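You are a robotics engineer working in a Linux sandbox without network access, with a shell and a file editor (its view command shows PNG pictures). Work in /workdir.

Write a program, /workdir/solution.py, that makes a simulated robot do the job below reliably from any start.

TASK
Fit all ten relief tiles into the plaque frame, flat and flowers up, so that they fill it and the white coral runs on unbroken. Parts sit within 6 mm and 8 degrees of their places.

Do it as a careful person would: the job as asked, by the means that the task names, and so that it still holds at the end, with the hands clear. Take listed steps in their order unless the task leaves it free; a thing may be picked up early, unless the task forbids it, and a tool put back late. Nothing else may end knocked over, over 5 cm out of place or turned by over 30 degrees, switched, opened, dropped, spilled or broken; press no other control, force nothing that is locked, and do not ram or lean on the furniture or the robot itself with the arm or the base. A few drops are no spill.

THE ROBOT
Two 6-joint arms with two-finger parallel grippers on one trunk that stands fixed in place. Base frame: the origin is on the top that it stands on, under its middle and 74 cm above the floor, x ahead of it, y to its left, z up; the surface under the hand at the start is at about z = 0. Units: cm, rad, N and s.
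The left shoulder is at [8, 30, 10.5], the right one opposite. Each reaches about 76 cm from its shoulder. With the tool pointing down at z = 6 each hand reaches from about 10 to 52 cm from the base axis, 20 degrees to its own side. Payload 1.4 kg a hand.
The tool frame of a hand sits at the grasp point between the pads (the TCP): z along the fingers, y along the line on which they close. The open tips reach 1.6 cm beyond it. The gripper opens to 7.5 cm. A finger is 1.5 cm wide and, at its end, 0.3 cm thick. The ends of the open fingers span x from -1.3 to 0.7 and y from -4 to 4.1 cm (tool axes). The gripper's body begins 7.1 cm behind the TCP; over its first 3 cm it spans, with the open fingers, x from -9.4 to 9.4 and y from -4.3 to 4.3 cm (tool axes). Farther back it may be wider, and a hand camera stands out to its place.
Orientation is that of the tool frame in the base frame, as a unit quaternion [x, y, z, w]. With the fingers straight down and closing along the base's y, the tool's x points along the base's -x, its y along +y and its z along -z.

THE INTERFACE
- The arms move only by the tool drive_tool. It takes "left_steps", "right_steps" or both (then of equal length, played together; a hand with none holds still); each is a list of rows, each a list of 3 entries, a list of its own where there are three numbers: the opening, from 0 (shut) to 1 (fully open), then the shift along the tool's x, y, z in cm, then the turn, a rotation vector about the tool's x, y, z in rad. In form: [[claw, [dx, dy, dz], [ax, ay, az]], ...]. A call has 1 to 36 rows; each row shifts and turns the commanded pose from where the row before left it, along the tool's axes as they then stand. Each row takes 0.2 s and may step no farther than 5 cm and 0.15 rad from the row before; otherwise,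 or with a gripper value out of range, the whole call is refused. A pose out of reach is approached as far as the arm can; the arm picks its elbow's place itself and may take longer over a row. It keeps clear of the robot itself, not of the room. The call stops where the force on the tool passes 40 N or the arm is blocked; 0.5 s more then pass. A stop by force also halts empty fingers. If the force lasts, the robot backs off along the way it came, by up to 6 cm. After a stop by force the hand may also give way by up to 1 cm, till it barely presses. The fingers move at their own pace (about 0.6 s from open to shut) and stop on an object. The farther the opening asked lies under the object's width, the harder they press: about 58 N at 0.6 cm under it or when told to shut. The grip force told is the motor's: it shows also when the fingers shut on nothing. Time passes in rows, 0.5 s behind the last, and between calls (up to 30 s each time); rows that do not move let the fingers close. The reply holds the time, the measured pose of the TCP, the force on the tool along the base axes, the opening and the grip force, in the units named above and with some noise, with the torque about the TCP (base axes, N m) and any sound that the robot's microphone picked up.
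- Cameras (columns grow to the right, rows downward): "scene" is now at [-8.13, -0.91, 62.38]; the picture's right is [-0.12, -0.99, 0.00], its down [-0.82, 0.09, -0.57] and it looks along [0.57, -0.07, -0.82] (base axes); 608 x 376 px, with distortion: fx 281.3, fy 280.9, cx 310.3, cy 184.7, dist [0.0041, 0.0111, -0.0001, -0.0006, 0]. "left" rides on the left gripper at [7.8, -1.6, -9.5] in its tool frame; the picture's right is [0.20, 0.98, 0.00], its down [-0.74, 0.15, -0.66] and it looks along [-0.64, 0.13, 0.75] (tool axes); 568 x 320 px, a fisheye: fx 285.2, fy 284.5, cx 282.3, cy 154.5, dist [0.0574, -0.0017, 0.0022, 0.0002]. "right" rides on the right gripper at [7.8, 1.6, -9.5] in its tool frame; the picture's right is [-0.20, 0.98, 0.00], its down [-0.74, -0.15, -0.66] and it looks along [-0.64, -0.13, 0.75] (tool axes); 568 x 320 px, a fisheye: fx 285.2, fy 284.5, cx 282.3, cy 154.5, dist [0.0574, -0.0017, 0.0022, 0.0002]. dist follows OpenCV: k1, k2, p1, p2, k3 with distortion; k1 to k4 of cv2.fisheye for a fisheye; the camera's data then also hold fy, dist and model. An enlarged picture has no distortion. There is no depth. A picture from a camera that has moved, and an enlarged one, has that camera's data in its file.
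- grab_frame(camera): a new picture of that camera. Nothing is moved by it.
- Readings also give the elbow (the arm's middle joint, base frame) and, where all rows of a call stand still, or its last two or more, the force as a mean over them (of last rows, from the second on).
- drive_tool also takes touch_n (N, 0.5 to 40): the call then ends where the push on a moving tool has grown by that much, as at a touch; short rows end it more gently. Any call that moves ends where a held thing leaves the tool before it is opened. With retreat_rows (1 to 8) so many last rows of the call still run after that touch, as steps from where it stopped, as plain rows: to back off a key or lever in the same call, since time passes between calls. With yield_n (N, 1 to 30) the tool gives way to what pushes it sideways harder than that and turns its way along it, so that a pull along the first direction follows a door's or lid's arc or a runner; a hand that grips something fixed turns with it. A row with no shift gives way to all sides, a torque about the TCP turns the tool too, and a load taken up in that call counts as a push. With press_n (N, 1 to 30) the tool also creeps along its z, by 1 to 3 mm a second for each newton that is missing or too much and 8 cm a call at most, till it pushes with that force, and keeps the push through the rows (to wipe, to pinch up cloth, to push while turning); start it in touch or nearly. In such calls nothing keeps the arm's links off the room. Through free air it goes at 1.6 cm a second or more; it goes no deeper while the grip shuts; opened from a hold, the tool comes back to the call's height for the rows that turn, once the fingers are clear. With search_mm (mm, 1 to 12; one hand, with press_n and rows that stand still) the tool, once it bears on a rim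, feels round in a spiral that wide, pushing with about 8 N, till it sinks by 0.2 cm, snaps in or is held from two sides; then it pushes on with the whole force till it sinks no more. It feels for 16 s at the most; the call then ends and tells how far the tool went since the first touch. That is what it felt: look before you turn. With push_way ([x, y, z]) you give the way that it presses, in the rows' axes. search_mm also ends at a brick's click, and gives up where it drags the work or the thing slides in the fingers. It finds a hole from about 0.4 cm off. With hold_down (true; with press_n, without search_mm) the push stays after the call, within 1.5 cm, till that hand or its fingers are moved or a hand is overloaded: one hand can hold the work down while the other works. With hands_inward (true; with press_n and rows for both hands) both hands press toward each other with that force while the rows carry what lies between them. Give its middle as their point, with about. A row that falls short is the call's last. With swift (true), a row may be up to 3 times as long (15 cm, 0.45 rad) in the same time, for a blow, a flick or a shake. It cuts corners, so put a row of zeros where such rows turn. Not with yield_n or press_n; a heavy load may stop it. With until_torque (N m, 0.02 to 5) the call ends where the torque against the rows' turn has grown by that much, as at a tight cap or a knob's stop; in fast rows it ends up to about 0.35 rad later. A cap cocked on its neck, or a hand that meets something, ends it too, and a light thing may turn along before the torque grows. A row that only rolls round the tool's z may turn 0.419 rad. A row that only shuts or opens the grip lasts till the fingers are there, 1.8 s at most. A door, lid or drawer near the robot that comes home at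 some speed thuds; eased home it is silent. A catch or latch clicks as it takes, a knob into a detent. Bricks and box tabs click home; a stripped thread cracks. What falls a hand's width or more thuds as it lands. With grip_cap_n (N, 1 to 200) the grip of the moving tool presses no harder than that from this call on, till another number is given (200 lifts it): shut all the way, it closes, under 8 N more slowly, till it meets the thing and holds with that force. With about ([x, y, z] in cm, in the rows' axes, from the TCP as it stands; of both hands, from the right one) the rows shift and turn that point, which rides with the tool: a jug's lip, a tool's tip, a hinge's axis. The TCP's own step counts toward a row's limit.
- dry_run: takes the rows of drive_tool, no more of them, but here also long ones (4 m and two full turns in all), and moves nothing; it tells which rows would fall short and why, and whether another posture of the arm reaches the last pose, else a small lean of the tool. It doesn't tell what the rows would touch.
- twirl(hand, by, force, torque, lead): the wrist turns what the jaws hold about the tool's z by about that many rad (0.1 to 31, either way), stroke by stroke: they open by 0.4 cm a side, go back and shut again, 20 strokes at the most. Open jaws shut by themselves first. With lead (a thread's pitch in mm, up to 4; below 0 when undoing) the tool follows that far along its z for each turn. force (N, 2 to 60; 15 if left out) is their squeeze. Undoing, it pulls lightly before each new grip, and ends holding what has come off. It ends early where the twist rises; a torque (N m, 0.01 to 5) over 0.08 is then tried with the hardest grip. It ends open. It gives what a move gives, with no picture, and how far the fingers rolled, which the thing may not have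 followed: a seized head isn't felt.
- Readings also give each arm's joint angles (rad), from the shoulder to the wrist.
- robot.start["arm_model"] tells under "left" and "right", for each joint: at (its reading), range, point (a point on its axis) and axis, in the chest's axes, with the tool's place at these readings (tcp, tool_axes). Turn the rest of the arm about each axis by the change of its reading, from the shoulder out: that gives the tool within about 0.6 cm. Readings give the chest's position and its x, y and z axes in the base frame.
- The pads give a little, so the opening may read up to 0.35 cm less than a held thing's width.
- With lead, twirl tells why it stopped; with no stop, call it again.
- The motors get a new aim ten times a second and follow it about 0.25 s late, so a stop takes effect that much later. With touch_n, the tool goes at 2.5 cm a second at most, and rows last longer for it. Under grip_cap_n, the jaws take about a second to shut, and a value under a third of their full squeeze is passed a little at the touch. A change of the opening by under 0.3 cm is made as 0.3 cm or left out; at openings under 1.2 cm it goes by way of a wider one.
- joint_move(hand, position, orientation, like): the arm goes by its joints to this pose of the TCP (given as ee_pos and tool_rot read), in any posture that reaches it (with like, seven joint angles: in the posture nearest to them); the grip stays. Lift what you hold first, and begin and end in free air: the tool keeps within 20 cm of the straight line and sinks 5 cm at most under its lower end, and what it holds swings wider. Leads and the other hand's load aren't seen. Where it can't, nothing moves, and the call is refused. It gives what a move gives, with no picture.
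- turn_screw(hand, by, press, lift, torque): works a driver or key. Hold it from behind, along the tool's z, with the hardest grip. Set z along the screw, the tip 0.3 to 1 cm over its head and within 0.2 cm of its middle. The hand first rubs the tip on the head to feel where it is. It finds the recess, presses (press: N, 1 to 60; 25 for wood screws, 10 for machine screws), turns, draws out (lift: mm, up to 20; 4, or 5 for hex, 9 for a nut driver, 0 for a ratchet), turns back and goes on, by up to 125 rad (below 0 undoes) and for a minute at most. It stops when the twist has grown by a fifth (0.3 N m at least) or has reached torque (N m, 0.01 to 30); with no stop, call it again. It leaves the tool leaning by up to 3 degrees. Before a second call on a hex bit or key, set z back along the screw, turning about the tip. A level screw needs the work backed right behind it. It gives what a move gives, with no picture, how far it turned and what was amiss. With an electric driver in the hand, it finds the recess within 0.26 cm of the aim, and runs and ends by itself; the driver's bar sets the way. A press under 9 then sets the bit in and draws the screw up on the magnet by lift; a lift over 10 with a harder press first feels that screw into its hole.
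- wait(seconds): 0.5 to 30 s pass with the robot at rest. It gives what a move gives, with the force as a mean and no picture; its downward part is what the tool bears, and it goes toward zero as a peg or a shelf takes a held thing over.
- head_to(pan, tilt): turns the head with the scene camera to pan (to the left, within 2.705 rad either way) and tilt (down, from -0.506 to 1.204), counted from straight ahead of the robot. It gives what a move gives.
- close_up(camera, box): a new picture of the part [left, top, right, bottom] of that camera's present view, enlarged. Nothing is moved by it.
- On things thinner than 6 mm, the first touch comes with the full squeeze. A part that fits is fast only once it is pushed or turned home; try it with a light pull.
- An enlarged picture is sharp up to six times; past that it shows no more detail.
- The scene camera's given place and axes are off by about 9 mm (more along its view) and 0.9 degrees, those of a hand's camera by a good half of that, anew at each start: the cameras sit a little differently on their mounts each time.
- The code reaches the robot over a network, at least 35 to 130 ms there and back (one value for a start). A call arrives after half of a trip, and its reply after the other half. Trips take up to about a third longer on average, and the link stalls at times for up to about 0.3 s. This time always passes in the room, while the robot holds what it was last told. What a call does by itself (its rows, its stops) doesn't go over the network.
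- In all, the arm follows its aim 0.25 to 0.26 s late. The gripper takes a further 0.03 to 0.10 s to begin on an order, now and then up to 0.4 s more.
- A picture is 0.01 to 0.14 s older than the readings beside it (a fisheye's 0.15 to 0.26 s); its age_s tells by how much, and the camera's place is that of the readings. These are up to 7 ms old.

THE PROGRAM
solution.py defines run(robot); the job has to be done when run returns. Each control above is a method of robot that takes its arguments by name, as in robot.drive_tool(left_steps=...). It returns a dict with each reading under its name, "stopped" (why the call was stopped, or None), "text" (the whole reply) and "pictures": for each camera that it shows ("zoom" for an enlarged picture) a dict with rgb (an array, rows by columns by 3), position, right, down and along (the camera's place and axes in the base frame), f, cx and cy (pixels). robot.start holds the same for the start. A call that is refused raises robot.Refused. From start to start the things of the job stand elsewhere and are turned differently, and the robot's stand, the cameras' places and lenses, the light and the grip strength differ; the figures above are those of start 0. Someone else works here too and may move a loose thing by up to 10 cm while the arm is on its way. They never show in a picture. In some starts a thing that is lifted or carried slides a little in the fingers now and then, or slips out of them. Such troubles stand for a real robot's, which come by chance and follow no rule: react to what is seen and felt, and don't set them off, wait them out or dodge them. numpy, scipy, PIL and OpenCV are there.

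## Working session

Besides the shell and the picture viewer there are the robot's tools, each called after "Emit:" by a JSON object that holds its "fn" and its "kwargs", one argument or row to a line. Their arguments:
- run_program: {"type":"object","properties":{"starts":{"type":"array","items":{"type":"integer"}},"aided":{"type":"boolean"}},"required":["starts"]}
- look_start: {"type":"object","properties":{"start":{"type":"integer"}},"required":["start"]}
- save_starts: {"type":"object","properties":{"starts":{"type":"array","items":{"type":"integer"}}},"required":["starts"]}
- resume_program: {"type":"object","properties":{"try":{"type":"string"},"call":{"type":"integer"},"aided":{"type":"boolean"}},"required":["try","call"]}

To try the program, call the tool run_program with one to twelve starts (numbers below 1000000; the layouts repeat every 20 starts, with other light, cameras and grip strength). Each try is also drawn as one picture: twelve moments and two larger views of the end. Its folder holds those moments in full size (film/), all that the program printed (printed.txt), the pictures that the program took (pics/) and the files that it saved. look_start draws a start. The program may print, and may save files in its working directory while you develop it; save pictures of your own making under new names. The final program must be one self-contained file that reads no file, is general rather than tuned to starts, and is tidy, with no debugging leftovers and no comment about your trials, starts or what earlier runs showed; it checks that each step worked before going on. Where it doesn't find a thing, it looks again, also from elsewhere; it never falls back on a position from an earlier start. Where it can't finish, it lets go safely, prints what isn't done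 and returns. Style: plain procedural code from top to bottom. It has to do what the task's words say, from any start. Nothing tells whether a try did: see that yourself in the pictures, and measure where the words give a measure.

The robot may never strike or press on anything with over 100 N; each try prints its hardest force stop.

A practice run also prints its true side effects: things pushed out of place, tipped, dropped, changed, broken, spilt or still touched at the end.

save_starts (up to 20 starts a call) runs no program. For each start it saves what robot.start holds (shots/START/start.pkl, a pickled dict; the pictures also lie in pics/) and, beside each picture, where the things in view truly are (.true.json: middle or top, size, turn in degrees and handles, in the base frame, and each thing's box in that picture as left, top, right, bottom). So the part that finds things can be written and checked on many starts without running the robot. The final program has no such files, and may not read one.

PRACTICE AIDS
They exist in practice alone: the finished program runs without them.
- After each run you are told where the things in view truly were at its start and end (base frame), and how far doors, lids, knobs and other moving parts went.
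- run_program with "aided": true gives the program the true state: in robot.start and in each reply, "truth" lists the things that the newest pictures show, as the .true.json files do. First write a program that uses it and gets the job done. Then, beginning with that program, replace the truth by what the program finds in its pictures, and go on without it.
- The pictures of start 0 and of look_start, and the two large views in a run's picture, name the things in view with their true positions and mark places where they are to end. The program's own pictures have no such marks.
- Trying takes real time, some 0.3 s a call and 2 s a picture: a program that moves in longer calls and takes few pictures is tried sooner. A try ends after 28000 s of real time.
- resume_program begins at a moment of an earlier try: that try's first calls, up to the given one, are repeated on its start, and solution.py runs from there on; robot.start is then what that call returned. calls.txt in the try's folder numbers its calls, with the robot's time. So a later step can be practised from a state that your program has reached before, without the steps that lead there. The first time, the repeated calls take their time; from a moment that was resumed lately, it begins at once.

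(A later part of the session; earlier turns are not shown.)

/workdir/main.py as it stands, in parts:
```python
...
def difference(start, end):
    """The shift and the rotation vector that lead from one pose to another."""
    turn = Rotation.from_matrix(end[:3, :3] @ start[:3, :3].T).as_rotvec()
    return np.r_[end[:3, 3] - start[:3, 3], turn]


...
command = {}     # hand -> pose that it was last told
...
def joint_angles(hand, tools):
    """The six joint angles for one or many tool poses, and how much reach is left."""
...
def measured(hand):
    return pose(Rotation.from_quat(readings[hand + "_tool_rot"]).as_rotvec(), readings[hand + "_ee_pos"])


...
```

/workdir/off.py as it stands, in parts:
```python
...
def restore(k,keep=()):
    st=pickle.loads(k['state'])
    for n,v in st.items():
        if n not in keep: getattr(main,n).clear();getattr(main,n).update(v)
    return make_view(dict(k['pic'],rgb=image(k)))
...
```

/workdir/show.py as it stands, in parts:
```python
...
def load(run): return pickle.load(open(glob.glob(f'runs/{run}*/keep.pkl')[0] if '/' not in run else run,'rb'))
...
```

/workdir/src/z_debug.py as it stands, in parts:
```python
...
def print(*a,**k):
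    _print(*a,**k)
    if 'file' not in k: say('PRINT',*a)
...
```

```bash
cd /workdir && ls && ls -d runs/* 2>/dev/null; ls tries 2>/dev/null; cat off.py dbg.py sq.py show.py
```

```text
an.py
ba.py
ba2.py
ba3.py
body.py
build.sh
dbg.py
exp.py
fing.py
fr.py
kin.py
lib0.py
log.txt
main.py
off.py
order.py
outl.py
pics
rect.py
rp.py
runs
sh1.py
shape0.pkl
shape1.pkl
shots
show.py
solution.py
sq.py
src
src_v1
start0
t.py
t1.py
t2.py
t3.py
t4.py
t5.py
t6.py
v0.py
vis0.py
runs/002_start1
runs/003_start0
runs/004_start0
runs/005_start1
runs/005_start14
runs/005_start18
runs/005_start2
runs/005_start3
runs/005_start4
runs/005_start5
runs/005_start9
runs/006_start3
runs/007_start10
runs/007_start2
runs/007_start7
runs/007_start8
runs/008_start0
runs/008_start7
runs/009_start1
runs/009_start2
runs/010_start1
runs/010_start2
runs/010_start3
runs/010_start4
import main,pickle,sys,re,glob
from main import *
from show import load,image
np.set_printoptions(precision=2,suppress=True,linewidth=200)
def restore(k,keep=()):
    st=pickle.loads(k['state'])
    for n,v in st.items():
        if n not in keep: getattr(main,n).clear();getattr(main,n).update(v)
    return make_view(dict(k['pic'],rgb=image(k)))
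def handview(k,h,keep=()):
    v=restore(k,keep);tool=v['pose']@inv(mount[h])
    return covered(v,[apply(tool,b) for b in hand_bodies(h,readings[h+'_finger_gap'])]),tool
def draw(v,items,z=1.5):
    im=np.ascontiguousarray(v['rgb'].astype(np.uint8))[:400];im=cv2.resize(im,None,fx=z,fy=z,interpolation=cv2.INTER_CUBIC)
    for p in items: cv2.polylines(im,[np.round(np.clip((project(v,p)+.5)*z-.5,-9000,9000)*16).astype(np.int32)],True,(255,0,0),1,cv2.LINE_AA,4)
    return im[...,::-1]
def events(run):
    for l in open(glob.glob(f'runs/{run}*/log.txt')[0]): yield l.split()[2:],l
from off import *
def pnp(k,v,t,j=0):
    Km=np.array([[v['f'],0,v['centre'][0]],[0,v['f'],v['centre'][1]],[0,0,1]])
    _,r,p=cv2.solvePnP(SHAPES[t],k['draw'][j],Km,None,flags=cv2.SOLVEPNP_SQPNP);return v['pose']@pose(r.ravel(),p.ravel())
def dots(k,v,items,size=(900,600),box=None):
    """items: (where, edges)"""
    P=[project(v,apply(w,e[:,:3])) for w,e in items];A=np.concatenate(P);A=A[(A>0).all(1)&(A<np.array(v['hidden'].shape[::-1])).all(1)]
    lo,hi=(A.min(0)-6,A.max(0)+6) if box is None else (np.array(box[:2]),np.array(box[2:]));z=min(np.array(size)/(hi-lo))
    im=cv2.warpAffine(image(k)[...,::-1],np.array([[z,0,-lo[0]*z],[0,z,-lo[1]*z]]),size,flags=cv2.INTER_CUBIC)
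    for (w,e),p in zip(items,P):
        q,n,s=find_edges(v,w,e,2);m=np.sum((q-p)*n,1)
        for a,b,c,d in zip(p,q,s,m):
            col=(0,0,0) if not c else (0,255,0) if abs(d)<.5 else (0,0,255)
            cv2.circle(im,tuple(np.round((a-lo)*z*16).astype(int).tolist()),20,col,-1,cv2.LINE_AA,4)
            if c: cv2.line(im,tuple(np.round((a-lo)*z*16).astype(int).tolist()),tuple(np.round((b-lo)*z*16).astype(int).tolist()),col,1,cv2.LINE_AA,4)
    cv2.putText(im,str(k['id']),(5,20),0,.7,(255,255,255),2)
    return im
def sheet(ims,n=2):
    while len(ims)%n: ims.append(ims[0]*0)
    cv2.imwrite('pics/a.png',np.vstack([np.hstack(ims[i:i+n]) for i in range(0,len(ims),n)]))
import sys,re
lo,hi=int(sys.argv[2]),int(sys.argv[3]);out=''
for n,l in enumerate(open(f'runs/{sys.argv[1]}/log.txt'),1):
    if not lo<=n<=hi: continue
    w=l.split()
    if len(w)<3: continue
    if w[2]=='held': out=w[1]+' '+w[4]+' '+w[6]+' mv'+re.search(r'moved (\[.*?\])',l)[1]+' F'+l.split(' F ')[1].strip()
    elif w[2]=='plaque': out+=' pl '+w[5]
    elif w[2]=='lie': print(re.sub(' +',' ',out+' '+' '.join(w[4:])));out=''
    else: print(l.strip()[:200])
import sys,pickle,cv2,numpy as np,glob
def load(run): return pickle.load(open(glob.glob(f'runs/{run}*/keep.pkl')[0] if '/' not in run else run,'rb'))
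def image(k): return cv2.imdecode(k['jpg'],1)
if __name__=='__main__':
    K=load(sys.argv[1]);z=float(sys.argv[2]);ims=[]
    for a in sys.argv[3:]:
        k=K[int(a.rstrip('n'))-1];im=image(k)[:600,:,::-1];im=cv2.resize(im,None,fx=z,fy=z,interpolation=cv2.INTER_CUBIC)
        if not a.endswith('n'):
            for p in k['draw']: cv2.polylines(im,[np.round(np.clip((p+.5)*z-.5,-9000,9000)*16).astype(np.int32)],True,(0,0,255),1,cv2.LINE_AA,4)
        cv2.putText(im,a,(5,18),0,.6,(255,255,255),2);c=np.zeros((int(600*z)+1,int(852*z)+1,3),np.uint8);c[:im.shape[0],:im.shape[1]]=im;ims.append(c)
    n=max(1,int(1850/ims[0].shape[1]));n=min(n,len(ims))
    while len(ims)%n: ims.append(ims[0]*0)
    cv2.imwrite('pics/a.png',np.vstack([np.hstack(ims[i:i+n]) for i in range(0,len(ims),n)]))
```

```bash
cd /workdir && for s in 1 2 3 4; do echo == $s; grep -E "PRINT|STOP|SEATED|survey|SOUND" runs/010_start$s/log.txt | cut -c1-130 | head -45; done
```

```text
== 1
  56.2 c41 survey [0, 1, 2, 3, 4, 5, 6, 7, 8, 9] [] [] [ 35.21   7.11   1.85   0.75 -90.25]
 108.1 c86 SEATED 1 1:[ 0.06 -0.09 -0.09]
 147.3 c110   STOP right stopped in row 13 (right hand): the force on the tool changed by as much as was asked; the commanded pose
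 201.2 c159 SEATED 7 1:[ 0.01 -0.07 -0.03] 7:[ 0.4   0.02 -1.05]
 261.1 c212 SEATED 5 1:[-0.06  0.04 -0.02] 7:[ 0.27  0.06 -0.35] 5:[ 0.16  0.05 -0.25]
 311.2 c246   STOP left stopped in row 14 (left hand): the force on the tool changed by as much as was asked; the commanded pose n
 353.4 c295 SEATED 4 1:[-0.02 -0.11  0.02] 7:[ 0.33 -0.22 -0.18] 5:[ 0.27 -0.2   0.12] 4:[ 0.28 -0.02  0.09]
 401.9 c329   STOP right stopped in row 13 (right hand): the force on the tool changed by as much as was asked; the commanded pose
 465.6 c378 SEATED 8 1:[-0.07 -0.22  0.01] 7:[ 0.2  -0.26 -0.22] 5:[ 0.16 -0.2   0.12] 4:[ 0.17 -0.1   0.24] 8:[ 0.5  -0.06 -0.21]
 519.1 c426 SEATED 2 1:[-0.09 -0.25  0.03] 7:[ 0.23 -0.23 -0.13] 5:[ 0.16 -0.2   0.25] 4:[ 0.17 -0.09  0.24] 8:[ 0.5  -0.06 -0.21]
 596.2 c490 SEATED 0 1:[-0.09 -0.25  0.03] 7:[ 0.23 -0.23 -0.13] 5:[ 0.15 -0.15  0.34] 4:[ 0.19 -0.12  0.44] 8:[ 0.45 -0.09  0.32]
 681.8 c544 SEATED 9 1:[-0.09 -0.25  0.03] 7:[ 0.23 -0.23 -0.13] 5:[ 0.16 -0.16  0.11] 4:[ 0.19 -0.12  0.44] 8:[ 0.47  0.11 -0.25]
 760.5 c613 SEATED 6 1:[-0.09 -0.25  0.03] 7:[ 0.23 -0.23 -0.13] 5:[ 0.16 -0.16  0.11] 4:[ 0.19 -0.12  0.44] 8:[ 0.47  0.11 -0.25]
 821.8 c651   STOP left stopped in row 14 (left hand): the force on the tool changed by as much as was asked; the commanded pose n
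 824.8 c653 PRINT Tile 3: the frame is not where it was expected.
 919.8 c734 SEATED 3 1:[-0.08 -0.22  0.13] 7:[ 0.23 -0.23 -0.13] 5:[ 0.21  0.06 -0.29] 4:[ 0.19 -0.08  0.2 ] 8:[ 0.47  0.11 -0.25]
 934.1 c745 survey [2] [0, 1, 3, 4, 5, 6, 7, 8, 9] [] [ 35.54   7.27   1.58   0.81 -90.29]
 962.4 c751 PRINT All ten tiles lie flat in their places.
== 2
  74.0 c54 survey [0, 1, 2, 4, 5, 6, 7, 8, 9] [] [array([49.83, 62.17,  1.3 ]), array([48.06, 59.25,  1.3 ])] [ 28.48  18.22   3.4
 108.7 c64 PRINT Tile 1: the tile has been moved.
 141.7 c106 SEATED 1 1:[ 0.04 -0.1   0.08]
 184.3 c154 SEATED 7 1:[-0.04  0.1  -0.73] 7:[0.29 0.09 0.41]
 234.8 c205 SEATED 5 1:[ 0.05 -0.04 -0.18] 7:[0.44 0.03 0.28] 5:[0.29 0.   0.18]
 270.7 c241 SEATED 4 1:[ 0.   -0.08 -0.11] 7:[ 0.33 -0.03 -0.17] 5:[ 0.25 -0.05  0.17] 4:[0.05 0.04 0.42]
 314.7 c268   STOP left stopped in row 15 (left hand): the force on the tool changed by as much as was asked; the commanded pose n
 362.3 c317 SEATED 8 1:[-0.06 -0.03  0.04] 7:[ 0.33 -0.03 -0.17] 5:[0.24 0.01 0.23] 4:[0.06 0.05 0.17] 8:[ 0.23 -0.08  0.22]
 381.4 c335   STOP left stopped in row 9 (left hand): the held thing left the tool; the commanded pose is now the measured one [ 0
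 381.4 c335 PRINT Tile 2: stopped in row 9 (left hand): the held thing left the tool; the commanded pose is now the measured one.
 413.6 c378 SEATED 2 1:[-0.12  0.04  0.08] 7:[-0.02  0.05  0.97] 5:[0.15 0.06 0.23] 4:[-0.04  0.14  0.32] 8:[ 0.19 -0.02  0.19] 2:
 451.2 c423 SEATED 0 1:[-0.21  0.14  0.44] 7:[-0.06  0.11  1.15] 5:[0.04 0.12 0.18] 4:[-0.08  0.2   0.23] 8:[0.16 0.12 0.4 ] 2:[0.
 521.5 c477 SEATED 9 1:[-0.21  0.14  0.44] 7:[-0.21 -0.07  1.09] 5:[-0.07 -0.07  0.06] 4:[-0.16  0.09 -0.03] 8:[0.16 0.12 0.4 ] 2:
 563.9 c522 SEATED 6 1:[-0.21  0.14  0.44] 7:[-0.22 -0.09  1.22] 5:[-0.07 -0.07  0.06] 4:[-0.16  0.09 -0.03] 8:[ 0.16 -0.01 -0.08]
 577.6 c544 survey [0, 2, 3, 9] [1, 4, 5, 6, 7, 8] [array([33.29,  5.24,  1.3 ]), array([31.56, 15.58,  1.3 ]), array([35.35, 31.3
 611.9 c560   STOP left the arm fell short [-1.63 -0.76 -0.2   0.    0.02 -0.02] [ 0.64  1.02  0.63  1.25 -0.1   0.09]
 611.9 c560 PRINT Tile 3: the arm fell short.
 638.4 c583 PRINT Tile 3: the tile is not where it was seen.
 647.0 c602 survey [0, 2, 3, 9] [1, 4, 5, 6, 7, 8] [array([33.42,  5.27,  1.3 ]), array([35.28, 31.28,  1.3 ])] [ 28.6   18.23   3
 693.0 c631   STOP left the arm fell short [-0.43  0.13 -2.06  0.04 -0.03 -0.  ] [-1.    0.35  1.56  0.64 -0.34 -0.44]
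 703.1 c635   STOP left stopped in row 3 (left hand): the force on the tool changed by as much as was asked; the commanded pose no
 705.8 c637 PRINT Tile 3: the arm fell short.
 712.3 c638   STOP left the arm fell short [ 0.01 -0.19 -1.81  0.   -0.01  0.  ] [ 2.3   0.55  1.15  1.25 -0.   -0.  ]
 748.4 c671   STOP left stopped in row 11 (left hand): the force on the tool changed by as much as was asked; the commanded pose n
 843.5 c748 SEATED 3 1:[-0.28  0.02  0.39] 7:[-0.21 -0.05  1.02] 5:[-0.11  0.03 -0.21] 4:[-0.16  0.07  0.01] 8:[ 0.16 -0.01 -0.08]
 857.9 c769 survey [0, 2, 9] [1, 3, 4, 5, 6, 7, 8] [array([28.95,  5.25,  1.3 ]), array([31.23, 15.14,  1.3 ]), array([35.53, 31.1
 893.4 c780 PRINT All ten tiles lie flat in their places.
== 3
  54.3 c40 survey [0, 1, 2, 3, 4, 5, 6, 7, 8, 9] [] [array([0.79, 0.64, 1.3 ])] [ 36.46   7.48   3.35   1.57 -90.37]
 111.4 c79 SEATED 1 1:[ 0.1  -0.04  0.05]
 153.2 c106   STOP right stopped in row 14 (right hand): the force on the tool changed by as much as was asked; the commanded pose
 210.3 c155 SEATED 7 1:[0.02 0.03 0.04] 7:[0.12 0.02 0.15]
 295.6 c223 SEATED 5 1:[-0.05  0.02  0.  ] 7:[ 0.08 -0.01  0.09] 5:[ 0.18  0.27 -0.37]
 347.8 c257   STOP left stopped in row 15 (left hand): the force on the tool changed by as much as was asked; the commanded pose n
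 392.6 c300 SEATED 4 1:[-0.02 -0.06  0.02] 7:[ 0.14 -0.23  0.18] 5:[ 0.31  0.1  -0.14] 4:[ 0.18 -0.01  0.23]
 441.2 c328   STOP right stopped in row 14 (right hand): the force on the tool changed by as much as was asked; the commanded pose
 500.8 c374 SEATED 8 1:[-0.16 -0.03  0.28] 7:[-0.02 -0.07  0.26] 5:[0.33 0.16 0.07] 4:[ 0.06  0.08 -0.04] 8:[0.08 0.05 0.04]
 541.1 c416 SEATED 2 1:[-0.15  0.03  0.23] 7:[-0.01 -0.    0.24] 5:[ 0.22  0.27 -0.1 ] 4:[0.06 0.15 0.09] 8:[0.11 0.14 0.03] 2:[0.
 578.0 c455 SEATED 0 1:[-0.22  0.11  0.33] 7:[-0.06  0.05  0.38] 5:[0.08 0.21 0.54] 4:[-0.01  0.21  0.11] 8:[0.06 0.24 0.24] 2:[0.
 645.6 c506 SEATED 9 1:[-0.07  0.16 -0.59] 7:[-0.06  0.05  0.38] 5:[0.08 0.21 0.54] 4:[ 0.04  0.21 -0.4 ] 8:[0.02 0.18 0.1 ] 2:[ 0
 709.3 c554 SEATED 6 1:[-0.07  0.16 -0.59] 7:[-0.06  0.05  0.38] 5:[0.08 0.21 0.54] 4:[ 0.04  0.21 -0.4 ] 8:[-0.06  0.15  0.37] 2:
 731.6 c563 PRINT Tile 3: the tile has been moved.
 906.1 c704   STOP left stopped in row 7 (left hand): the force on the tool changed by as much as was asked; the commanded pose no
 909.2 c706 PRINT Tile 3: the tile does not go in.
1071.2 c842 SEATED 3 1:[-0.07  0.16 -0.59] 7:[-0.06  0.05  0.38] 5:[0.08 0.21 0.54] 4:[ 0.04  0.21 -0.4 ] 8:[-0.06  0.16  0.22] 2:
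1084.1 c863 survey [0, 2, 7, 9] [1, 3, 4, 5, 6, 8] [array([36.25,  8.68,  1.3 ]), array([1.36, 0.64, 1.3 ]), array([35.12,  8.39, 
1110.3 c870 PRINT Tile 2: the tile is not where it was seen.
1120.6 c890 survey [0, 7, 9] [1, 3, 4, 5, 6, 8] [array([36.15,  8.56,  1.3 ]), array([1.25, 0.5 , 1.3 ]), array([35.03,  8.49,  1.
1149.4 c895   STOP left the arm fell short [ 3.65 -1.23  0.13 -0.01  0.    0.11] [-1.7   0.08  1.72  1.16  0.02  0.13]
1159.2 c904   STOP left the arm fell short [ 2.55 -1.06  0.21 -0.01 -0.    0.04] [-1.64  0.09  1.72  1.26  0.05  0.59]
1204.7 c923 PRINT Tile 2: the tile is not where it was seen.
1215.5 c943 survey [0, 7, 9] [1, 3, 4, 5, 6, 8] [array([36.21,  8.64,  1.3 ]), array([1.11, 0.67, 1.3 ]), array([35.03,  8.46,  1.
1244.4 c948   STOP left the arm fell short [ 3.9  -1.36  0.04 -0.01  0.    0.1 ] [-1.7   0.07  1.73  1.17  0.05  0.3 ]
1254.3 c957   STOP left the arm fell short [ 2.84 -1.34 -0.19 -0.01 -0.    0.05] [-1.64  0.08  1.73  1.26  0.05  0.59]
1361.9 c1022 survey [0, 7, 9] [1, 3, 4, 5, 6, 8] [array([36.17,  8.61,  1.3 ]), array([1.27, 0.64, 1.3 ]), array([35.06,  8.45,  1
1395.8 c1045 survey [0, 7, 9] [1, 3, 4, 5, 6, 8] [array([36.18,  8.57,  1.3 ]), array([1.56, 0.5 , 1.3 ]), array([35.08,  8.41,  1
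1425.1 c1050   STOP left the arm fell short [ 3.33 -0.81  0.17 -0.01 -0.    0.11] [-1.69  0.08  1.72  1.16  0.02  0.12]
1435.1 c1059   STOP left the arm fell short [ 2.89 -0.99 -0.2  -0.02 -0.    0.06] [-1.64  0.1   1.7   1.26  0.04  0.42]
1480.7 c1080 PRINT Tile 2: the tile is not where it was seen.
1489.5 c1099 survey [0, 7, 9] [1, 3, 4, 5, 6, 8] [array([36.32,  8.54,  1.3 ]), array([1.54, 0.62, 1.3 ]), array([35.03,  8.39,  1
1518.9 c1104   STOP left the arm fell short [ 3.41 -0.93  0.   -0.01 -0.    0.12] [-1.69  0.07  1.73  1.16  0.02  0.12]
1529.0 c1113   STOP left the arm fell short [ 2.68 -1.17 -0.21 -0.01  0.    0.05] [-1.64  0.09  1.72  1.26  0.05  0.59]
1728.6 c1276   STOP left stopped in row 12 (left hand): the force on the tool changed by as much as was asked; the commanded pose 
1731.6 c1278 PRINT Tile 2: the tile does not go in.
1749.9 c1292   STOP left stopped in row 5 (left hand): the force on the tool passed its limit at 54 N (the readings are from after
1749.9 c1292 PRINT Tile 2: stopped in row 5 (left hand): the force on the tool passed its limit at 54 N (the readings are from aft
1980.7 c1449   STOP left stopped in row 10 (left hand): the force on the tool changed by as much as was asked; the commanded pose 
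1983.8 c1451 PRINT Tile 2: the tile does not go in.
2187.2 c1596   STOP left stopped in row 12 (left hand): the force on the tool changed by as much as was asked; the commanded pose 
2190.0 c1598 PRINT Tile 2: the tile does not go in.
2395.3 c1740   STOP left stopped in row 12 (left hand): the force on the tool changed by as much as was asked; the commanded pose 
2398.4 c1742 PRINT Tile 2: the tile does not go in.
2401.7 c1746 PRINT Tile 2: the tile is not where it was seen.
== 4
  54.0 c42 survey [0, 1, 2, 3, 4, 5, 6, 7, 8, 9] [] [] [ 30.61  11.08   1.59   0.71 -89.94]
 104.4 c80 SEATED 1 1:[-0.06 -0.28  0.31]
 148.1 c104   STOP right stopped in row 13 (right hand): the force on the tool changed by as much as was asked; the commanded pose
 210.6 c147 SEATED 7 1:[-0.03 -0.27  0.26] 7:[0.02 0.03 0.13]
 274.7 c200 SEATED 5 1:[-0.02 -0.13 -0.22] 7:[-0.04 -0.02  0.1 ] 5:[0.01 0.21 0.24]
 308.3 c215   STOP left stopped in row 11 (left hand): the held thing left the tool; the commanded pose is now the measured one [ 
 308.3 c215 PRINT Tile 4: stopped in row 11 (left hand): the held thing left the tool; the commanded pose is now the measured one.
 340.9 c249 SEATED 4 1:[-0.09 -0.17 -0.27] 7:[-0.12 -0.05 -0.13] 5:[0.01 0.15 0.15] 4:[0.02 0.08 0.46]
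 383.2 c273   STOP right stopped in row 13 (right hand): the force on the tool changed by as much as was asked; the commanded pose
 457.8 c323 SEATED 8 1:[-0.14 -0.13 -0.06] 7:[-0.17 -0.09 -0.1 ] 5:[0.01 0.15 0.15] 4:[-0.05  0.05  0.43] 8:[-0.08  0.09  0.  ]
 496.0 c368 SEATED 2 1:[-0.15 -0.11 -0.19] 7:[-0.16 -0.02 -0.01] 5:[-0.06  0.17  0.91] 4:[-0.05  0.14  0.55] 8:[-0.08  0.09  0.  ]
 532.7 c407 SEATED 0 1:[-0.22 -0.02 -0.36] 7:[-0.23  0.05  0.02] 5:[-0.13  0.2   0.57] 4:[-0.08  0.18  0.27] 8:[-0.1   0.14  0.14]
 582.4 c438   STOP left stopped in row 13 (left hand): the force on the tool changed by as much as was asked; the commanded pose n
 622.4 c478 SEATED 9 1:[-0.21 -0.11 -0.03] 7:[-0.2  -0.09 -0.12] 5:[-0.13  0.2   0.57] 4:[-0.1   0.07  0.79] 8:[-0.09  0.12 -0.07]
 656.6 c496   STOP right stopped in row 11 (right hand): the held thing left the tool; the commanded pose is now the measured one 
 656.6 c496 PRINT Tile 6: stopped in row 11 (right hand): the held thing left the tool; the commanded pose is now the measured one
 705.4 c539 SEATED 6 1:[-0.25 -0.18  0.27] 7:[-0.2  -0.09 -0.12] 5:[-0.13  0.2   0.57] 4:[-0.1   0.07  0.79] 8:[-0.19  0.01 -0.11]
 743.1 c562   STOP left stopped in row 14 (left hand): the held thing left the tool; the commanded pose is now the measured one [1
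 743.1 c562 PRINT Tile 3: stopped in row 14 (left hand): the held thing left the tool; the commanded pose is now the measured one.
 750.8 c580 survey [0, 2, 3, 9] [1, 4, 5, 6, 7, 8] [array([33.25, 24.36,  1.3 ])] [ 30.7   10.96   1.61   0.24 -89.92]
 883.3 c664 SEATED 3 1:[-0.23 -0.16  0.28] 7:[-0.2  -0.11  0.12] 5:[-0.18  0.08  0.42] 4:[-0.13  0.08  0.56] 8:[ 0.01  0.34 -0.44]
 897.9 c683 survey [0, 2, 7, 9] [1, 3, 4, 5, 6, 8] [array([29.13, 11.57,  1.3 ]), array([29.11, 11.51,  1.3 ]), array([29.46, 11.7
 945.3 c721 SEATED 7 1:[-0.08 -0.12  0.22] 5:[-0.15  0.07 -0.05] 4:[0.03 0.15 0.58] 8:[ 0.01  0.34 -0.44] 6:[ 0.28  0.27 -0.06] 3:
 966.3 c741 survey [2] [0, 1, 3, 4, 5, 6, 7, 8, 9] [] [ 30.59  11.08   1.61   0.6  -89.84]
 990.7 c747 PRINT All ten tiles lie flat in their places.
```

```bash
cd /workdir && ls runs/010_start1 runs/010_start1/film; head -c 1500 runs/010_start1/calls.txt; tail -5 runs/010_start1/printed.txt; ls shots | head -30; ls shots/0 shots/0/pics
```

```text
runs/010_start1:
calls.txt
film
film.png
keep.pkl
log.txt
pics
printed.txt
solution.py

runs/010_start1/film:
00_0s.png
01_55s.png
02_86s.png
03_118s.png
04_172s.png
05_251s.png
06_346s.png
07_464s.png
08_644s.png
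09_755s.png
10_891s.png
11_962s.png
1 1.1 s wait
2 7.8 s drive_tool
3 9.6 s drive_tool
4 9.7 s close_up
5 11.7 s drive_tool
6 11.8 s close_up
7 16.8 s drive_tool
8 16.8 s close_up
9 18.8 s drive_tool
10 18.9 s close_up
11 20.9 s drive_tool
12 21.2 s close_up
13 29.0 s drive_tool
14 30.8 s drive_tool
15 36.9 s drive_tool
16 37.0 s close_up
17 40.4 s drive_tool
18 40.5 s close_up
19 44.1 s drive_tool
20 44.1 s close_up
21 47.5 s drive_tool
22 47.6 s close_up
23 55.4 s drive_tool
24 56.2 s drive_tool
25 57.3 s head_to
26 58.4 s wait
27 58.5 s grab_frame
28 58.6 s close_up
29 59.7 s head_to
30 60.7 s wait
31 60.8 s grab_frame
32 60.9 s close_up
33 61.9 s close_up
34 62.4 s close_up
35 62.9 s close_up
36 63.5 s close_up
37 64.0 s close_up
38 64.5 s close_up
39 65.1 s close_up
40 65.7 s close_up
41 66.2 s close_up
42 74.6 s drive_tool
43 77.0 s drive_tool
44 77.0 s close_up
45 77.1 s close_up
46 79.1 s drive_tool
47 79.2 s close_up
48 79.4 s close_up
49 80.4 s drive_tool
50 80.4 s close_up
51 80.5 s close_up
52 82.2 s drive_tool
53 82.2 s close_up
54 82.3 s close_up
55 83.3 s drive_tool
56 83.3 s close_up
57 83.4 s close_up
58 86.2 s drive_tool
59 89.0 s drive_tool
60 89.1 s close_up
61 89.1 s close_up
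62 91.7 s drive_tool
63 91.8 s close_up
64 91.8 s close_up
65 94.1 s drive_tool
66 94.2 s close_up
67 94.3 s close_up
68 96.2 s drive_tool
69 96.2 s close_up
70 96.3 s close_up
71 99.6 s drive_tool
72 99.7 s close_up
73 99.7 s close_up
74 101.3 s drive_tool
75 101.4 s close_up
76 101.5 s close_up
77 103.0 s drive_tool
Tile 3: the frame is not where it was expected.
All ten tiles lie flat in their places.
0
1
10
11
12
13
14
15
16
17
18
19
2
3
4
5
6
7
8
9
shots/0:
pics
start.pkl

shots/0/pics:
000_left.json
000_left.png
000_left.true.json
000_right.json
000_right.png
000_right.true.json
000_scene.json
000_scene.png
000_scene.true.json
```

```bash
cd /workdir && grep -n -E "seat 3|SEATED 3|does not go in" runs/010_start3/log.txt | head -5 | cut -c1-120; grep -n -B4 -A8 "held thing left" runs/010_start4/log.txt | grep -v PRINT | cut -c1-190 | head -60
```

```text
418: 745.4 c577 seat 3 left [-0.98  0.69  1.19  1.15 -0.08 -0.75]
541: 909.2 c706 PRINT Tile 3: the tile does not go in.
550: 924.8 c726 seat 3 left [-0.97  0.67  1.24  1.13 -0.08 -0.57]
665:1071.2 c842 SEATED 3 1:[-0.07  0.16 -0.59] 7:[-0.06  0.05  0.38] 5:[0.08 0.21 0.54] 4:[ 0.04  0.21 -0.4 ] 8:[-0.06  
1063:1731.6 c1278 PRINT Tile 2: the tile does not go in.
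139- 297.6 c207   sight 4 p69 share 0.94/1 [50.89 26.17  0.43  0.53 11.84] in tips [-1.57  1.9   8.2 ] F [-2.2, -0.5, -0.4] 170
140- 297.6 c207 choose 4 ['left'] 0 cost 0.15 left lean -5 q [ 0.04  0.73  1.22  1.17 -0.08  1.74] None tile [50.89 26.17  0.43  0.53 11.84]
141- 299.9 c210   sight 4 p70 share 0.91/1 [50.81 26.29  0.44  0.56 11.92] in tips [-1.05 -0.04  3.57] F [-0.2, -0.1, 1.1] 170
142- 301.8 c213   sight 4 p71 share 0.85/1 [50.84 26.42  0.43  0.4  12.12] in tips [-0.75 -0.09  0.29] F [-4.0, -0.2, 0.3] 170
143: 308.3 c215   STOP left stopped in row 11 (left hand): the held thing left the tool; the commanded pose is now the measured one [ 0.23  0.25 -0.25  0.    0.    0.  ] [ 0.04  0.67  1.09  
145- 310.9 c217 choose 4 ['left', 'right'] 0 cost 0.10 left lean 0 q [0.01 0.78 1.12 1.24 0.01 1.6 ] None tile [50.84 26.42  0.43  0.4  12.12]
146- 312.2 c220   sight 4 p72 share 0.93/1 [51.3  26.59  0.48  0.63 12.44] in tips [-0.74  0.1   7.63] F [2.5, 0.5, 0.0] 186
147- 312.2 c220 choose 4 ['left'] 0 cost 0.14 left lean 0 q [0.01 0.81 1.08 1.26 0.01 1.61] None tile [51.3  26.59  0.48  0.63 12.44]
148- 314.3 c223   sight 4 p73 share 0.91/1 [51.22 26.61  0.49  0.64 12.58] in tips [-0.5   0.09  3.62] F [-3.0, -0.2, -0.8] 186
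149- 316.2 c226   sight 4 p74 share 0.86/1 [51.24 26.46  0.5   0.37 12.42] in tips [-0.56 -0.07  0.48] F [-0.8, 0.3, 0.9] 186
150- 322.1 c230   held 4 p75 share 0.85/1 moved [ 0.19 -0.01 -0.1   0.02  0.37 -0.15] gap 2.67 25.6 F [1.9, 0.4, -1.1]
151- 322.1 c230 seat 4 left [-0.44  0.35  1.76  1.02  0.01  0.29]
152- 327.2 c233   held 4 p76 share 0.83/1 moved [-0.   -0.   -0.    0.15  0.08 -0.03] gap 2.67 25.3 F [2.8, -0.9, -0.6]
--
334- 644.7 c485 choose 6 ['right'] 0 cost 0.77 right lean -5 q [ 0.9  -0.34  2.47  1.13 -0.06  0.91] None tile [ 16.76 -24.32   1.89   4.35  83.87]
335- 647.3 c488   sight 6 p149 share 0.87/1 [ 16.19 -23.94   1.75   4.21  83.42] in tips [-1.88  0.25  3.59] F [0.3, 0.9, 0.8] 61
336- 648.6 c491   sight 6 p150 share 0.90/1 [ 16.22 -23.92   1.75   4.28  83.62] in tips [-1.32  0.08  3.45] F [-0.2, -0.9, 1.4] 61
337- 650.5 c494   sight 6 p151 share 0.82/1 [ 16.32 -23.75   1.79   4.02  83.26] in tips [-1.09 -0.09  0.46] F [0.9, 0.4, 0.5] 61
338: 656.6 c496   STOP right stopped in row 11 (right hand): the held thing left the tool; the commanded pose is now the measured one [ 0.05  0.1  -0.02  0.    0.   -0.01] [ 0.95 -0.27  2.18
340- 658.0 c497 choose 6 ['left', 'right'] 0 cost 0.44 right lean -5 q [ 0.21 -0.32  2.46  1.12  0.03 -0.86] None tile [ 16.32 -23.75   1.79   4.02  83.26]
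341- 664.5 c500   identify p152 [ 16.32 -23.75] 0.95 6 [ 14.86 -19.9    1.69   5.22  86.69]
342- 664.5 c500   sight 6 p152 share 0.95/17 [ 14.86 -19.9    1.69   5.22  86.69] in tips [1.91 2.65 8.13] F [1.4, 0.4, -0.1] 61
343- 664.5 c500 choose 6 ['right'] 0 cost 0.44 right lean -5 q [ 0.42 -0.27  2.45  1.1   0.1  -1.  ] None tile [ 14.86 -19.9    1.69   5.22  86.69]
344- 667.1 c503   sight 6 p153 share 0.90/1 [ 15.63 -20.17   1.74   5.09  86.45] in tips [-1.92  0.15  3.27] F [1.1, 0.2, 0.3] 61
345- 668.4 c506   sight 6 p154 share 0.96/1 [ 15.59 -20.17   1.81   5.09  86.37] in tips [-1.28  0.09  3.27] F [-1.1, -0.2, -1.2] 61
346- 670.3 c509   sight 6 p155 share 0.88/1 [ 15.77 -20.08   1.82   5.01  86.33] in tips [-0.96  0.08  0.45] F [-0.4, 0.2, 1.1] 61
347- 676.2 c513   held 6 p156 share 0.99/1 moved [-0.08 -0.01  0.04  0.36 -0.27  0.  ] gap 2.73 26.1 F [-0.4, -0.5, -1.8]
--
380- 731.5 c554   sight 3 p168 share 0.88/1 [ 40.65  54.89   1.24   8.38 171.89] in tips [-0.71  0.07  0.62] F [-0.5, -0.4, 1.1] 45
381- 732.8 c557   sight 3 p169 share 0.90/1 [ 40.64  54.92   1.26   8.45 171.93] in tips [-0.67  0.13  0.59] F [1.7, 0.4, 0.5] 45
382- 738.7 c561   held 3 p170 share 0.91/1 moved [ 0.24  0.01  0.12 -0.08  0.19  0.08] gap 2.67 25.2 F [0.5, 0.5, -1.8]
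383- 738.7 c561 seat 3 left [-1.09  0.45  1.62  1.13  0.06 -0.8 ]
384: 743.1 c562   STOP left stopped in row 14 (left hand): the held thing left the tool; the commanded pose is now the measured one [19.95 40.93  0.26 -0.01 -0.08 -2.49] [-1.09  0.42  1.45  
386- 750.8 c568   plaque p172 scene 0.59/16 [30.7  10.96  1.61] [0.24 0.02 0.08] 1:0.87 7:0.78 5:0.70 4:0.88 8:0.95 2:0.61 0:0.80 9:0.85 6:0.86
387- 750.8 c568     lie 1 off [-0.25 -0.2   0.13] z 0.15..0.23 entry [-0.05  0.05  0.  ] clear -0.18 of 0.03
388- 750.8 c568   judge scene 1 p172 share 0.94/1 OK
389- 750.8 c568     lie 7 off [-0.38  0.03  0.08] z -0.31..-0.20 entry [-0.07  0.    0.  ] clear -0.30 of 0.01
390- 750.8 c568   judge scene 7 p172 share 0.94/2 OK
391- 750.8 c568     lie 5 off [-0.25 -0.01 -0.47] z -0.11..0.14 entry [-0.27  0.03  0.12] clear 0.03 of 0.10
392- 750.8 c568   judge scene 5 p172 share 0.94/3 OK
393- 750.8 c568     lie 4 off [-0.15  0.13  0.47] z -0.09..-0.04 entry [-0.32 -0.05  0.  ] clear -0.05 of 0.13
```

```bash
cd /workdir && python3 sq.py 010_start3 418 470 | cut -c1-190; python3 - <<'E'
from off import *
K=load('010_start3')
for k in K:
    st=pickle.loads(k['state']);t=st['readings']['t']
    if 750<t<815:
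        restore(k);h='left'
        print(k['id'],t,difference(measured(h),command[h])*[1,1,1,57,57,57],(joint_angles(h,command[h])[0]-joint_angles(h,measured(h))[0])*1000, measured(h)[:3,3])
E
```

```text
745.4 c577 seat 3 left [-0.98  0.69  1.19  1.15 -0.08 -0.75]
c581 p180 0.94/1 mv[ 0.01 -0.01 0.01 0.14 -0.32 -2.04] F[-2.1, 2.6, -3.6] pl 0.70/3 off [1. 0.95 2.41] z 5.68..5.82 entry [-0.03 0.08 0. ] clear -1.10 of 0.11
c584 p181 0.91/1 mv[-0.01 -0. 0. -0.07 -0.06 -0.04] F[2.1, -2.9, -0.1] pl 0.65/8 off [ 0.33 -0.06 0.13] z 2.90..2.92 entry [-0.03 0.09 -0. ] clear -0.26 of 0.11
c587 p182 0.88/1 mv[-0. 0. 0. 0.04 -0.05 0.01] F[-0.8, 1.1, -0.8] pl 0.60/14 off [ 0.36 -0.07 -0.08] z 1.34..1.38 entry [-0.02 0.09 -0. ] clear -0.29 of 0.10
c590 p183 0.89/1 mv[-0. -0. -0. 0.01 -0.07 -0.03] F[-1.2, 1.8, -2.4] pl 0.61/14 off [ 0.42 -0.04 -0.11] z 1.31..1.38 entry [-0.02 0.09 -0. ] clear -0.34 of 0.10
c593 p184 0.90/1 mv[-0. 0. 0. 0.04 -0.08 -0.01] F[-2.4, 2.9, -1.1] pl 0.60/14 off [0.43 0.04 0.08] z 1.49..1.53 entry [-0.02 0.09 -0. ] clear -0.36 of 0.10
c596 p185 0.88/1 mv[ 0. -0. -0. -0.01 0.05 -0.01] F[0.6, -1.0, -0.8] pl 0.60/14 off [ 0.3 -0.02 -0.08] z 1.30..1.32 entry [-0.02 0.09 -0. ] clear -0.23 of 0.10
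c599 p186 0.88/1 mv[-0. 0. -0. -0.01 -0.03 -0.01] F[-2.3, 2.7, -1.6] pl 0.61/14 off [ 0.39 0.03 -0.08] z 1.41..1.43 entry [-0.02 0.08 -0. ] clear -0.31 of 0.10
c602 p187 0.89/1 mv[ 0. -0. 0. -0.01 -0. -0.02] F[-1.6, 3.7, -0.7] pl 0.61/14 off [ 0.41 0.04 -0.06] z 1.43..1.45 entry [-0.02 0.08 -0. ] clear -0.33 of 0.10
c605 p188 0.89/1 mv[-0. -0. 0. 0.02 0. 0.01] F[-2.1, 1.9, -1.8] pl 0.59/16 off [ 0.43 0.05 -0.08] z 1.40..1.43 entry [-0.02 0.07 -0. ] clear -0.36 of 0.10
c608 p189 0.88/1 mv[-0. -0. 0. 0.05 0.03 -0.02] F[-0.2, 0.2, -2.0] pl 0.60/16 off [ 0.31 -0.05 -0.1 ] z 1.27..1.30 entry [-0.02 0.06 -0. ] clear -0.23 of 0.10
c611 p190 0.88/1 mv[-0. 0. 0. 0.02 0.01 -0.01] F[1.8, -3.2, -0.3] pl 0.59/17 off [ 0.29 -0.08 -0.15] z 1.12..1.15 entry [-0.03 0.03 0. ] clear -0.22 of 0.11
c614 p191 0.89/1 mv[-0. -0. -0. -0.06 -0.05 -0.03] F[-2.3, 3.6, -1.6] pl 0.56/20 off [0.34 0.01 0. ] z 1.50..1.65 entry [-0.02 0.04 -0. ] clear -0.26 of 0.10
c617 p192 0.90/1 mv[ 0. 0. -0. 0.01 -0.04 0.02] F[-1.1, 0.2, 0.3] pl 0.61/14 off [ 0.39 -0.03 -0.09] z 1.43..1.54 entry [-0.03 0.02 0. ] clear -0.31 of 0.10
c620 p193 0.89/1 mv[ 0. -0. -0. -0.03 0.07 -0.06] F[-1.1, -0.5, -1.2] pl 0.60/15 off [ 0.45 -0.15 -0.17] z 1.40..1.49 entry [-0.05 0.01 0. ] clear -0.38 of 0.09
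c623 p194 0.88/1 mv[-0. -0. 0. 0.03 -0.04 0. ] F[0.6, 0.2, 0.3] pl 0.59/16 off [ 0.3 -0.06 0.01] z 1.35..1.38 entry [-0.07 0. 0. ] clear -0.22 of 0.08
c626 p195 0.88/1 mv[ 0. -0. -0. -0.02 -0.02 -0.01] F[-1.6, 1.3, -0.6] pl 0.59/16 off [ 0.32 -0.02 -0. ] z 1.45..1.50 entry [-0.07 -0. 0. ] clear -0.24 of 0.08
c629 p196 0.87/1 mv[-0. 0. 0. 0.1 0.02 0.02] F[0.1, -1.9, -0.3] pl 0.60/15 off [ 0.19 -0.1 -0.04] z 1.31..1.33 entry [-0.07 -0.01 0. ] clear -0.11 of 0.07
180 754.9 [ 0.23  0.25 -0.18  0.17  0.27 -0.34] [  7.96   0.73   5.85  -0.48  -3.6  -13.7 ] [31.4  -5.06  9.89]
181 757.5 [ 0.23  0.23 -0.12  0.11  0.09 -0.37] [  6.99  -0.54   5.82  -1.81  -1.35 -13.41] [30.48 -4.44  7.13]
182 760.2 [ 0.24  0.32 -0.12  0.13  0.17 -0.29] [  8.8   -2.38   8.56  -1.65  -2.33 -13.71] [30.54 -4.47  5.58]
183 763.5 [ 0.2   0.4  -0.1   0.24  0.42 -0.14] [ 10.18  -1.18   5.95   3.77  -4.82 -12.25] [30.64 -4.49  5.57]
184 766.7 [ 0.15  0.39 -0.22  0.55  0.29 -0.22] [  7.17   1.83   6.51   3.31   0.28 -11.06] [30.76 -4.41  5.71]
185 770.1 [ 0.24  0.32 -0.12  0.51  0.27 -0.07] [ 8.11  5.92 -4.49  9.4   0.33 -9.36] [30.66 -4.31  5.54]
186 773.4 [ 0.2   0.41 -0.16  0.49  0.18  0.11] [ 8.2   0.15  6.52  2.75  1.65 -6.4 ] [30.72 -4.41  5.64]
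187 776.6 [ 0.22  0.44 -0.22  0.45  0.1   0.25] [ 8.76 -1.87 12.44 -2.72  2.46 -4.62] [30.68 -4.45  5.67]
188 779.9 [ 0.16  0.42 -0.2   0.43  0.12  0.25] [ 7.62 -2.74 13.17 -2.76  2.17 -3.34] [30.69 -4.45  5.67]
189 783.5 [ 0.22  0.34 -0.09  0.11 -0.03  0.29] [ 8.07 -5.46 12.83 -5.75  1.23 -3.06] [30.6  -4.36  5.58]
190 787.1 [0.23 0.31 0.08 0.26 0.05 0.23] [ 7.67 -1.27 -0.62  6.45  1.52 -3.73] [30.62 -4.35  5.49]
191 790.9 [ 0.24  0.39 -0.04  0.2   0.12  0.16] [ 9.41 -3.57  7.74  0.49 -0.32 -6.67] [30.64 -4.4   5.78]
192 794.9 [ 0.23  0.36 -0.25  0.78  0.1   0.29] [ 6.8   7.14 -0.94  6.33  5.84 -2.12] [30.57 -4.46  5.78]
193 798.2 [ 0.19  0.4  -0.25  0.65  0.38  0.21] [ 8.54  5.32  1.85  6.33  0.3  -4.88] [30.61 -4.43  5.74]
194 801.7 [ 0.14  0.35 -0.17  0.35  0.43  0.01] [ 8.16  1.33  4.89  3.74 -3.48 -7.8 ] [30.76 -4.28  5.69]
195 805.3 [ 0.11  0.36 -0.25  0.41  0.44 -0.01] [ 7.57  1.17  8.44  1.27 -3.04 -7.65] [30.8  -4.27  5.81]
196 808.8 [ 0.18  0.27 -0.13  0.11  0.41  0.15] [ 8.72  1.3   2.9   1.97 -5.3  -5.78] [30.71 -4.19  5.66]
197 812.2 [ 0.26  0.18  0.03 -0.04  0.14  0.03] [ 8.11  0.73 -2.37  3.08 -2.96 -7.38] [30.65 -4.1   5.56]
```

```bash
cd /workdir && python3 - <<'E'
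import re,numpy as np
for s in (1,2,3,4):
    rows=[]
    for l in open(f'runs/010_start{s}/log.txt'):
        w=l.split()
        if len(w)>3 and w[2]=='plaque' and w[4]!='scene' and float(w[0])<1080:
            sh,n=w[5].split('/');t=[float(x) for x in re.findall(r' \d:(\d\.\d\d)',l)]
            rows.append((int(w[3][1:]),float(sh),int(n),len(t),np.mean(t) if t else np.nan,np.median(t) if t else np.nan))
    R=np.array(rows);print(s,len(R),'fits',R[:,2].sum(),'share pct',np.percentile(R[:,1],[0,5,25,50,75]).round(2),'tile mean pct',np.nanpercentile(R[:,4],[0,2,5,25,50,75]).round(2))
    for r in R[(R[:,1]<0.56)|(R[:,4]<0.5)]: print('   ',r.round(2))
E
```

```text
1 116 fits 1798.0 share pct [0.47 0.48 0.52 0.57 0.67] tile mean pct [0.15 0.26 0.3  0.42 0.52 0.68]
    [118.     0.55  22.     4.     0.58   0.58]
    [127.     0.55  21.     4.     0.81   0.84]
    [128.     0.53  24.     5.     0.33   0.23]
    [129.     0.52  25.     5.     0.29   0.24]
    [130.     0.52  25.     5.     0.28   0.27]
    [131.     0.51  25.     5.     0.28   0.25]
    [132.     0.5   25.     5.     0.25   0.19]
    [133.     0.49  25.     5.     0.26   0.22]
    [134.     0.53  24.     6.     0.37   0.26]
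    [142.     0.54  23.     5.     0.5    0.53]
    [143.     0.53  24.     5.     0.52   0.59]
    [144.     0.48  25.     5.     0.54   0.61]
    [145.     0.48  25.     5.     0.54   0.6 ]
    [146.     0.49  25.     5.     0.54   0.62]
    [147.     0.47  25.     5.     0.54   0.61]
    [148.     0.48  25.     5.     0.53   0.62]
    [149.     0.47  25.     5.     0.55   0.62]
    [150.     0.5   25.     5.     0.55   0.62]
    [151.     0.5   25.     5.     0.51   0.58]
    [152.     0.5   25.     5.     0.52   0.59]
    [153.     0.5   25.     5.     0.52   0.6 ]
    [154.     0.53  24.     6.     0.59   0.64]
    [161.     0.53  24.     7.     0.52   0.56]
    [162.     0.56  20.     7.     0.48   0.47]
    [163.     0.51  25.     7.     0.49   0.46]
    [164.     0.48  25.     7.     0.47   0.46]
    [165.     0.48  25.     7.     0.42   0.46]
    [166.     0.47  25.     7.     0.4    0.49]
    [167.     0.5   25.     7.     0.42   0.43]
    [168.     0.48  25.     7.     0.42   0.42]
    [169.     0.48  25.     7.     0.38   0.42]
    [170.     0.55  21.     8.     0.47   0.44]
    [178.     0.65   9.     6.     0.5    0.56]
    [179.     0.62  12.     6.     0.47   0.49]
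    [180.     0.59  16.     5.     0.49   0.6 ]
    [182.     0.58  17.     5.     0.49   0.59]
    [183.     0.59  17.     5.     0.49   0.6 ]
    [185.     0.59  16.     5.     0.49   0.61]
    [186.     0.56  21.     5.     0.48   0.6 ]
    [187.     0.55  21.     5.     0.47   0.59]
    [188.     0.52  25.     5.     0.46   0.56]
    [189.     0.51  25.     5.     0.47   0.57]
    [190.     0.53  24.     5.     0.46   0.57]
    [191.     0.52  25.     5.     0.46   0.58]
    [200.     0.49  25.     8.     0.38   0.37]
    [2.01e+02 4.80e-01 2.50e+01 9.00e+00 1.50e-01 1.00e-01]
    [209.     0.51  25.     8.     0.39   0.36]
    [210.     0.56  20.     9.     0.39   0.45]
    [211.     0.54  22.     8.     0.34   0.41]
    [212.     0.52  25.     9.     0.35   0.4 ]
    [213.     0.53  24.     8.     0.39   0.4 ]
    [214.     0.5   25.     9.     0.55   0.48]
    [215.     0.56  21.     9.     0.37   0.41]
    [216.     0.55  21.     9.     0.34   0.36]
    [217.     0.58  17.     9.     0.33   0.23]
    [218.     0.54  23.     9.     0.35   0.39]
    [219.     0.54  23.     9.     0.38   0.34]
    [220.     0.56  20.     9.     0.37   0.42]
    [221.     0.54  22.     9.     0.49   0.46]
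    [222.     0.56  21.     9.     0.35   0.38]
    [223.     0.54  23.     9.     0.38   0.42]
    [224.     0.56  20.     9.     0.35   0.29]
    [225.     0.57  19.     7.     0.47   0.27]
    [227.     0.54  23.     8.     0.42   0.29]
2 94 fits 692.0 share pct [0.51 0.54 0.63 0.67 0.73] tile mean pct [0.46 0.49 0.49 0.58 0.65 0.77]
    [148.     0.65   9.     7.     0.49   0.41]
    [150.     0.54  23.     7.     0.66   0.76]
    [151.     0.54  22.     6.     0.7    0.76]
    [152.     0.51  25.     6.     0.65   0.7 ]
    [153.     0.51  25.     6.     0.67   0.7 ]
    [154.     0.53  24.     6.     0.68   0.71]
    [155.     0.54  22.     6.     0.5    0.49]
    [165.     0.71   1.     8.     0.46   0.55]
    [166.     0.71   1.     7.     0.49   0.53]
    [167.     0.7    1.     7.     0.49   0.55]
    [168.     0.7    1.     7.     0.49   0.53]
    [169.     0.7    1.     7.     0.48   0.52]
3 163 fits 1679.0 share pct [0.51 0.55 0.59 0.64 0.69] tile mean pct [0.04 0.17 0.57 0.6  0.64 0.7 ]
    [47.    0.84  1.    1.    0.24  0.24]
    [48.    0.83  1.    1.    0.16  0.16]
    [50.    0.79  1.    1.    0.43  0.43]
    [52.    0.77  1.    1.    0.06  0.06]
    [5.3e+01 7.7e-01 1.0e+00 1.0e+00 5.0e-02 5.0e-02]
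    [5.4e+01 7.8e-01 1.0e+00 1.0e+00 4.0e-02 4.0e-02]
    [154.     0.52  25.     7.     0.65   0.64]
    [155.     0.53  24.     7.     0.7    0.74]
    [156.     0.52  25.     7.     0.69   0.71]
    [157.     0.51  25.     7.     0.59   0.7 ]
    [165.     0.52  25.     6.     0.55   0.68]
    [166.     0.53  23.     5.     0.66   0.65]
    [167.     0.53  24.     5.     0.66   0.65]
    [168.     0.55  21.     5.     0.67   0.64]
    [170.     0.55  22.     5.     0.65   0.67]
    [171.     0.55  21.     5.     0.66   0.66]
    [172.     0.54  23.     5.     0.65   0.68]
4 105 fits 745.0 share pct [0.47 0.5  0.62 0.69 0.76] tile mean pct [0.5  0.54 0.57 0.68 0.72 0.8 ]
    [157.     0.68   5.     7.     0.5    0.57]
    [196.     0.55  21.     3.     0.7    0.83]
    [197.     0.52  25.     3.     0.7    0.81]
    [198.     0.51  25.     3.     0.69   0.78]
    [199.     0.53  23.     3.     0.7    0.79]
    [200.     0.52  24.     3.     0.68   0.8 ]
    [201.     0.5   25.     3.     0.69   0.76]
    [202.     0.48  25.     3.     0.7    0.76]
    [203.     0.47  25.     3.     0.71   0.75]
    [204.     0.49  25.     3.     0.71   0.76]
    [205.     0.49  25.     4.     0.54   0.6 ]
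    [228.     0.5   25.     9.     0.78   0.82]
```

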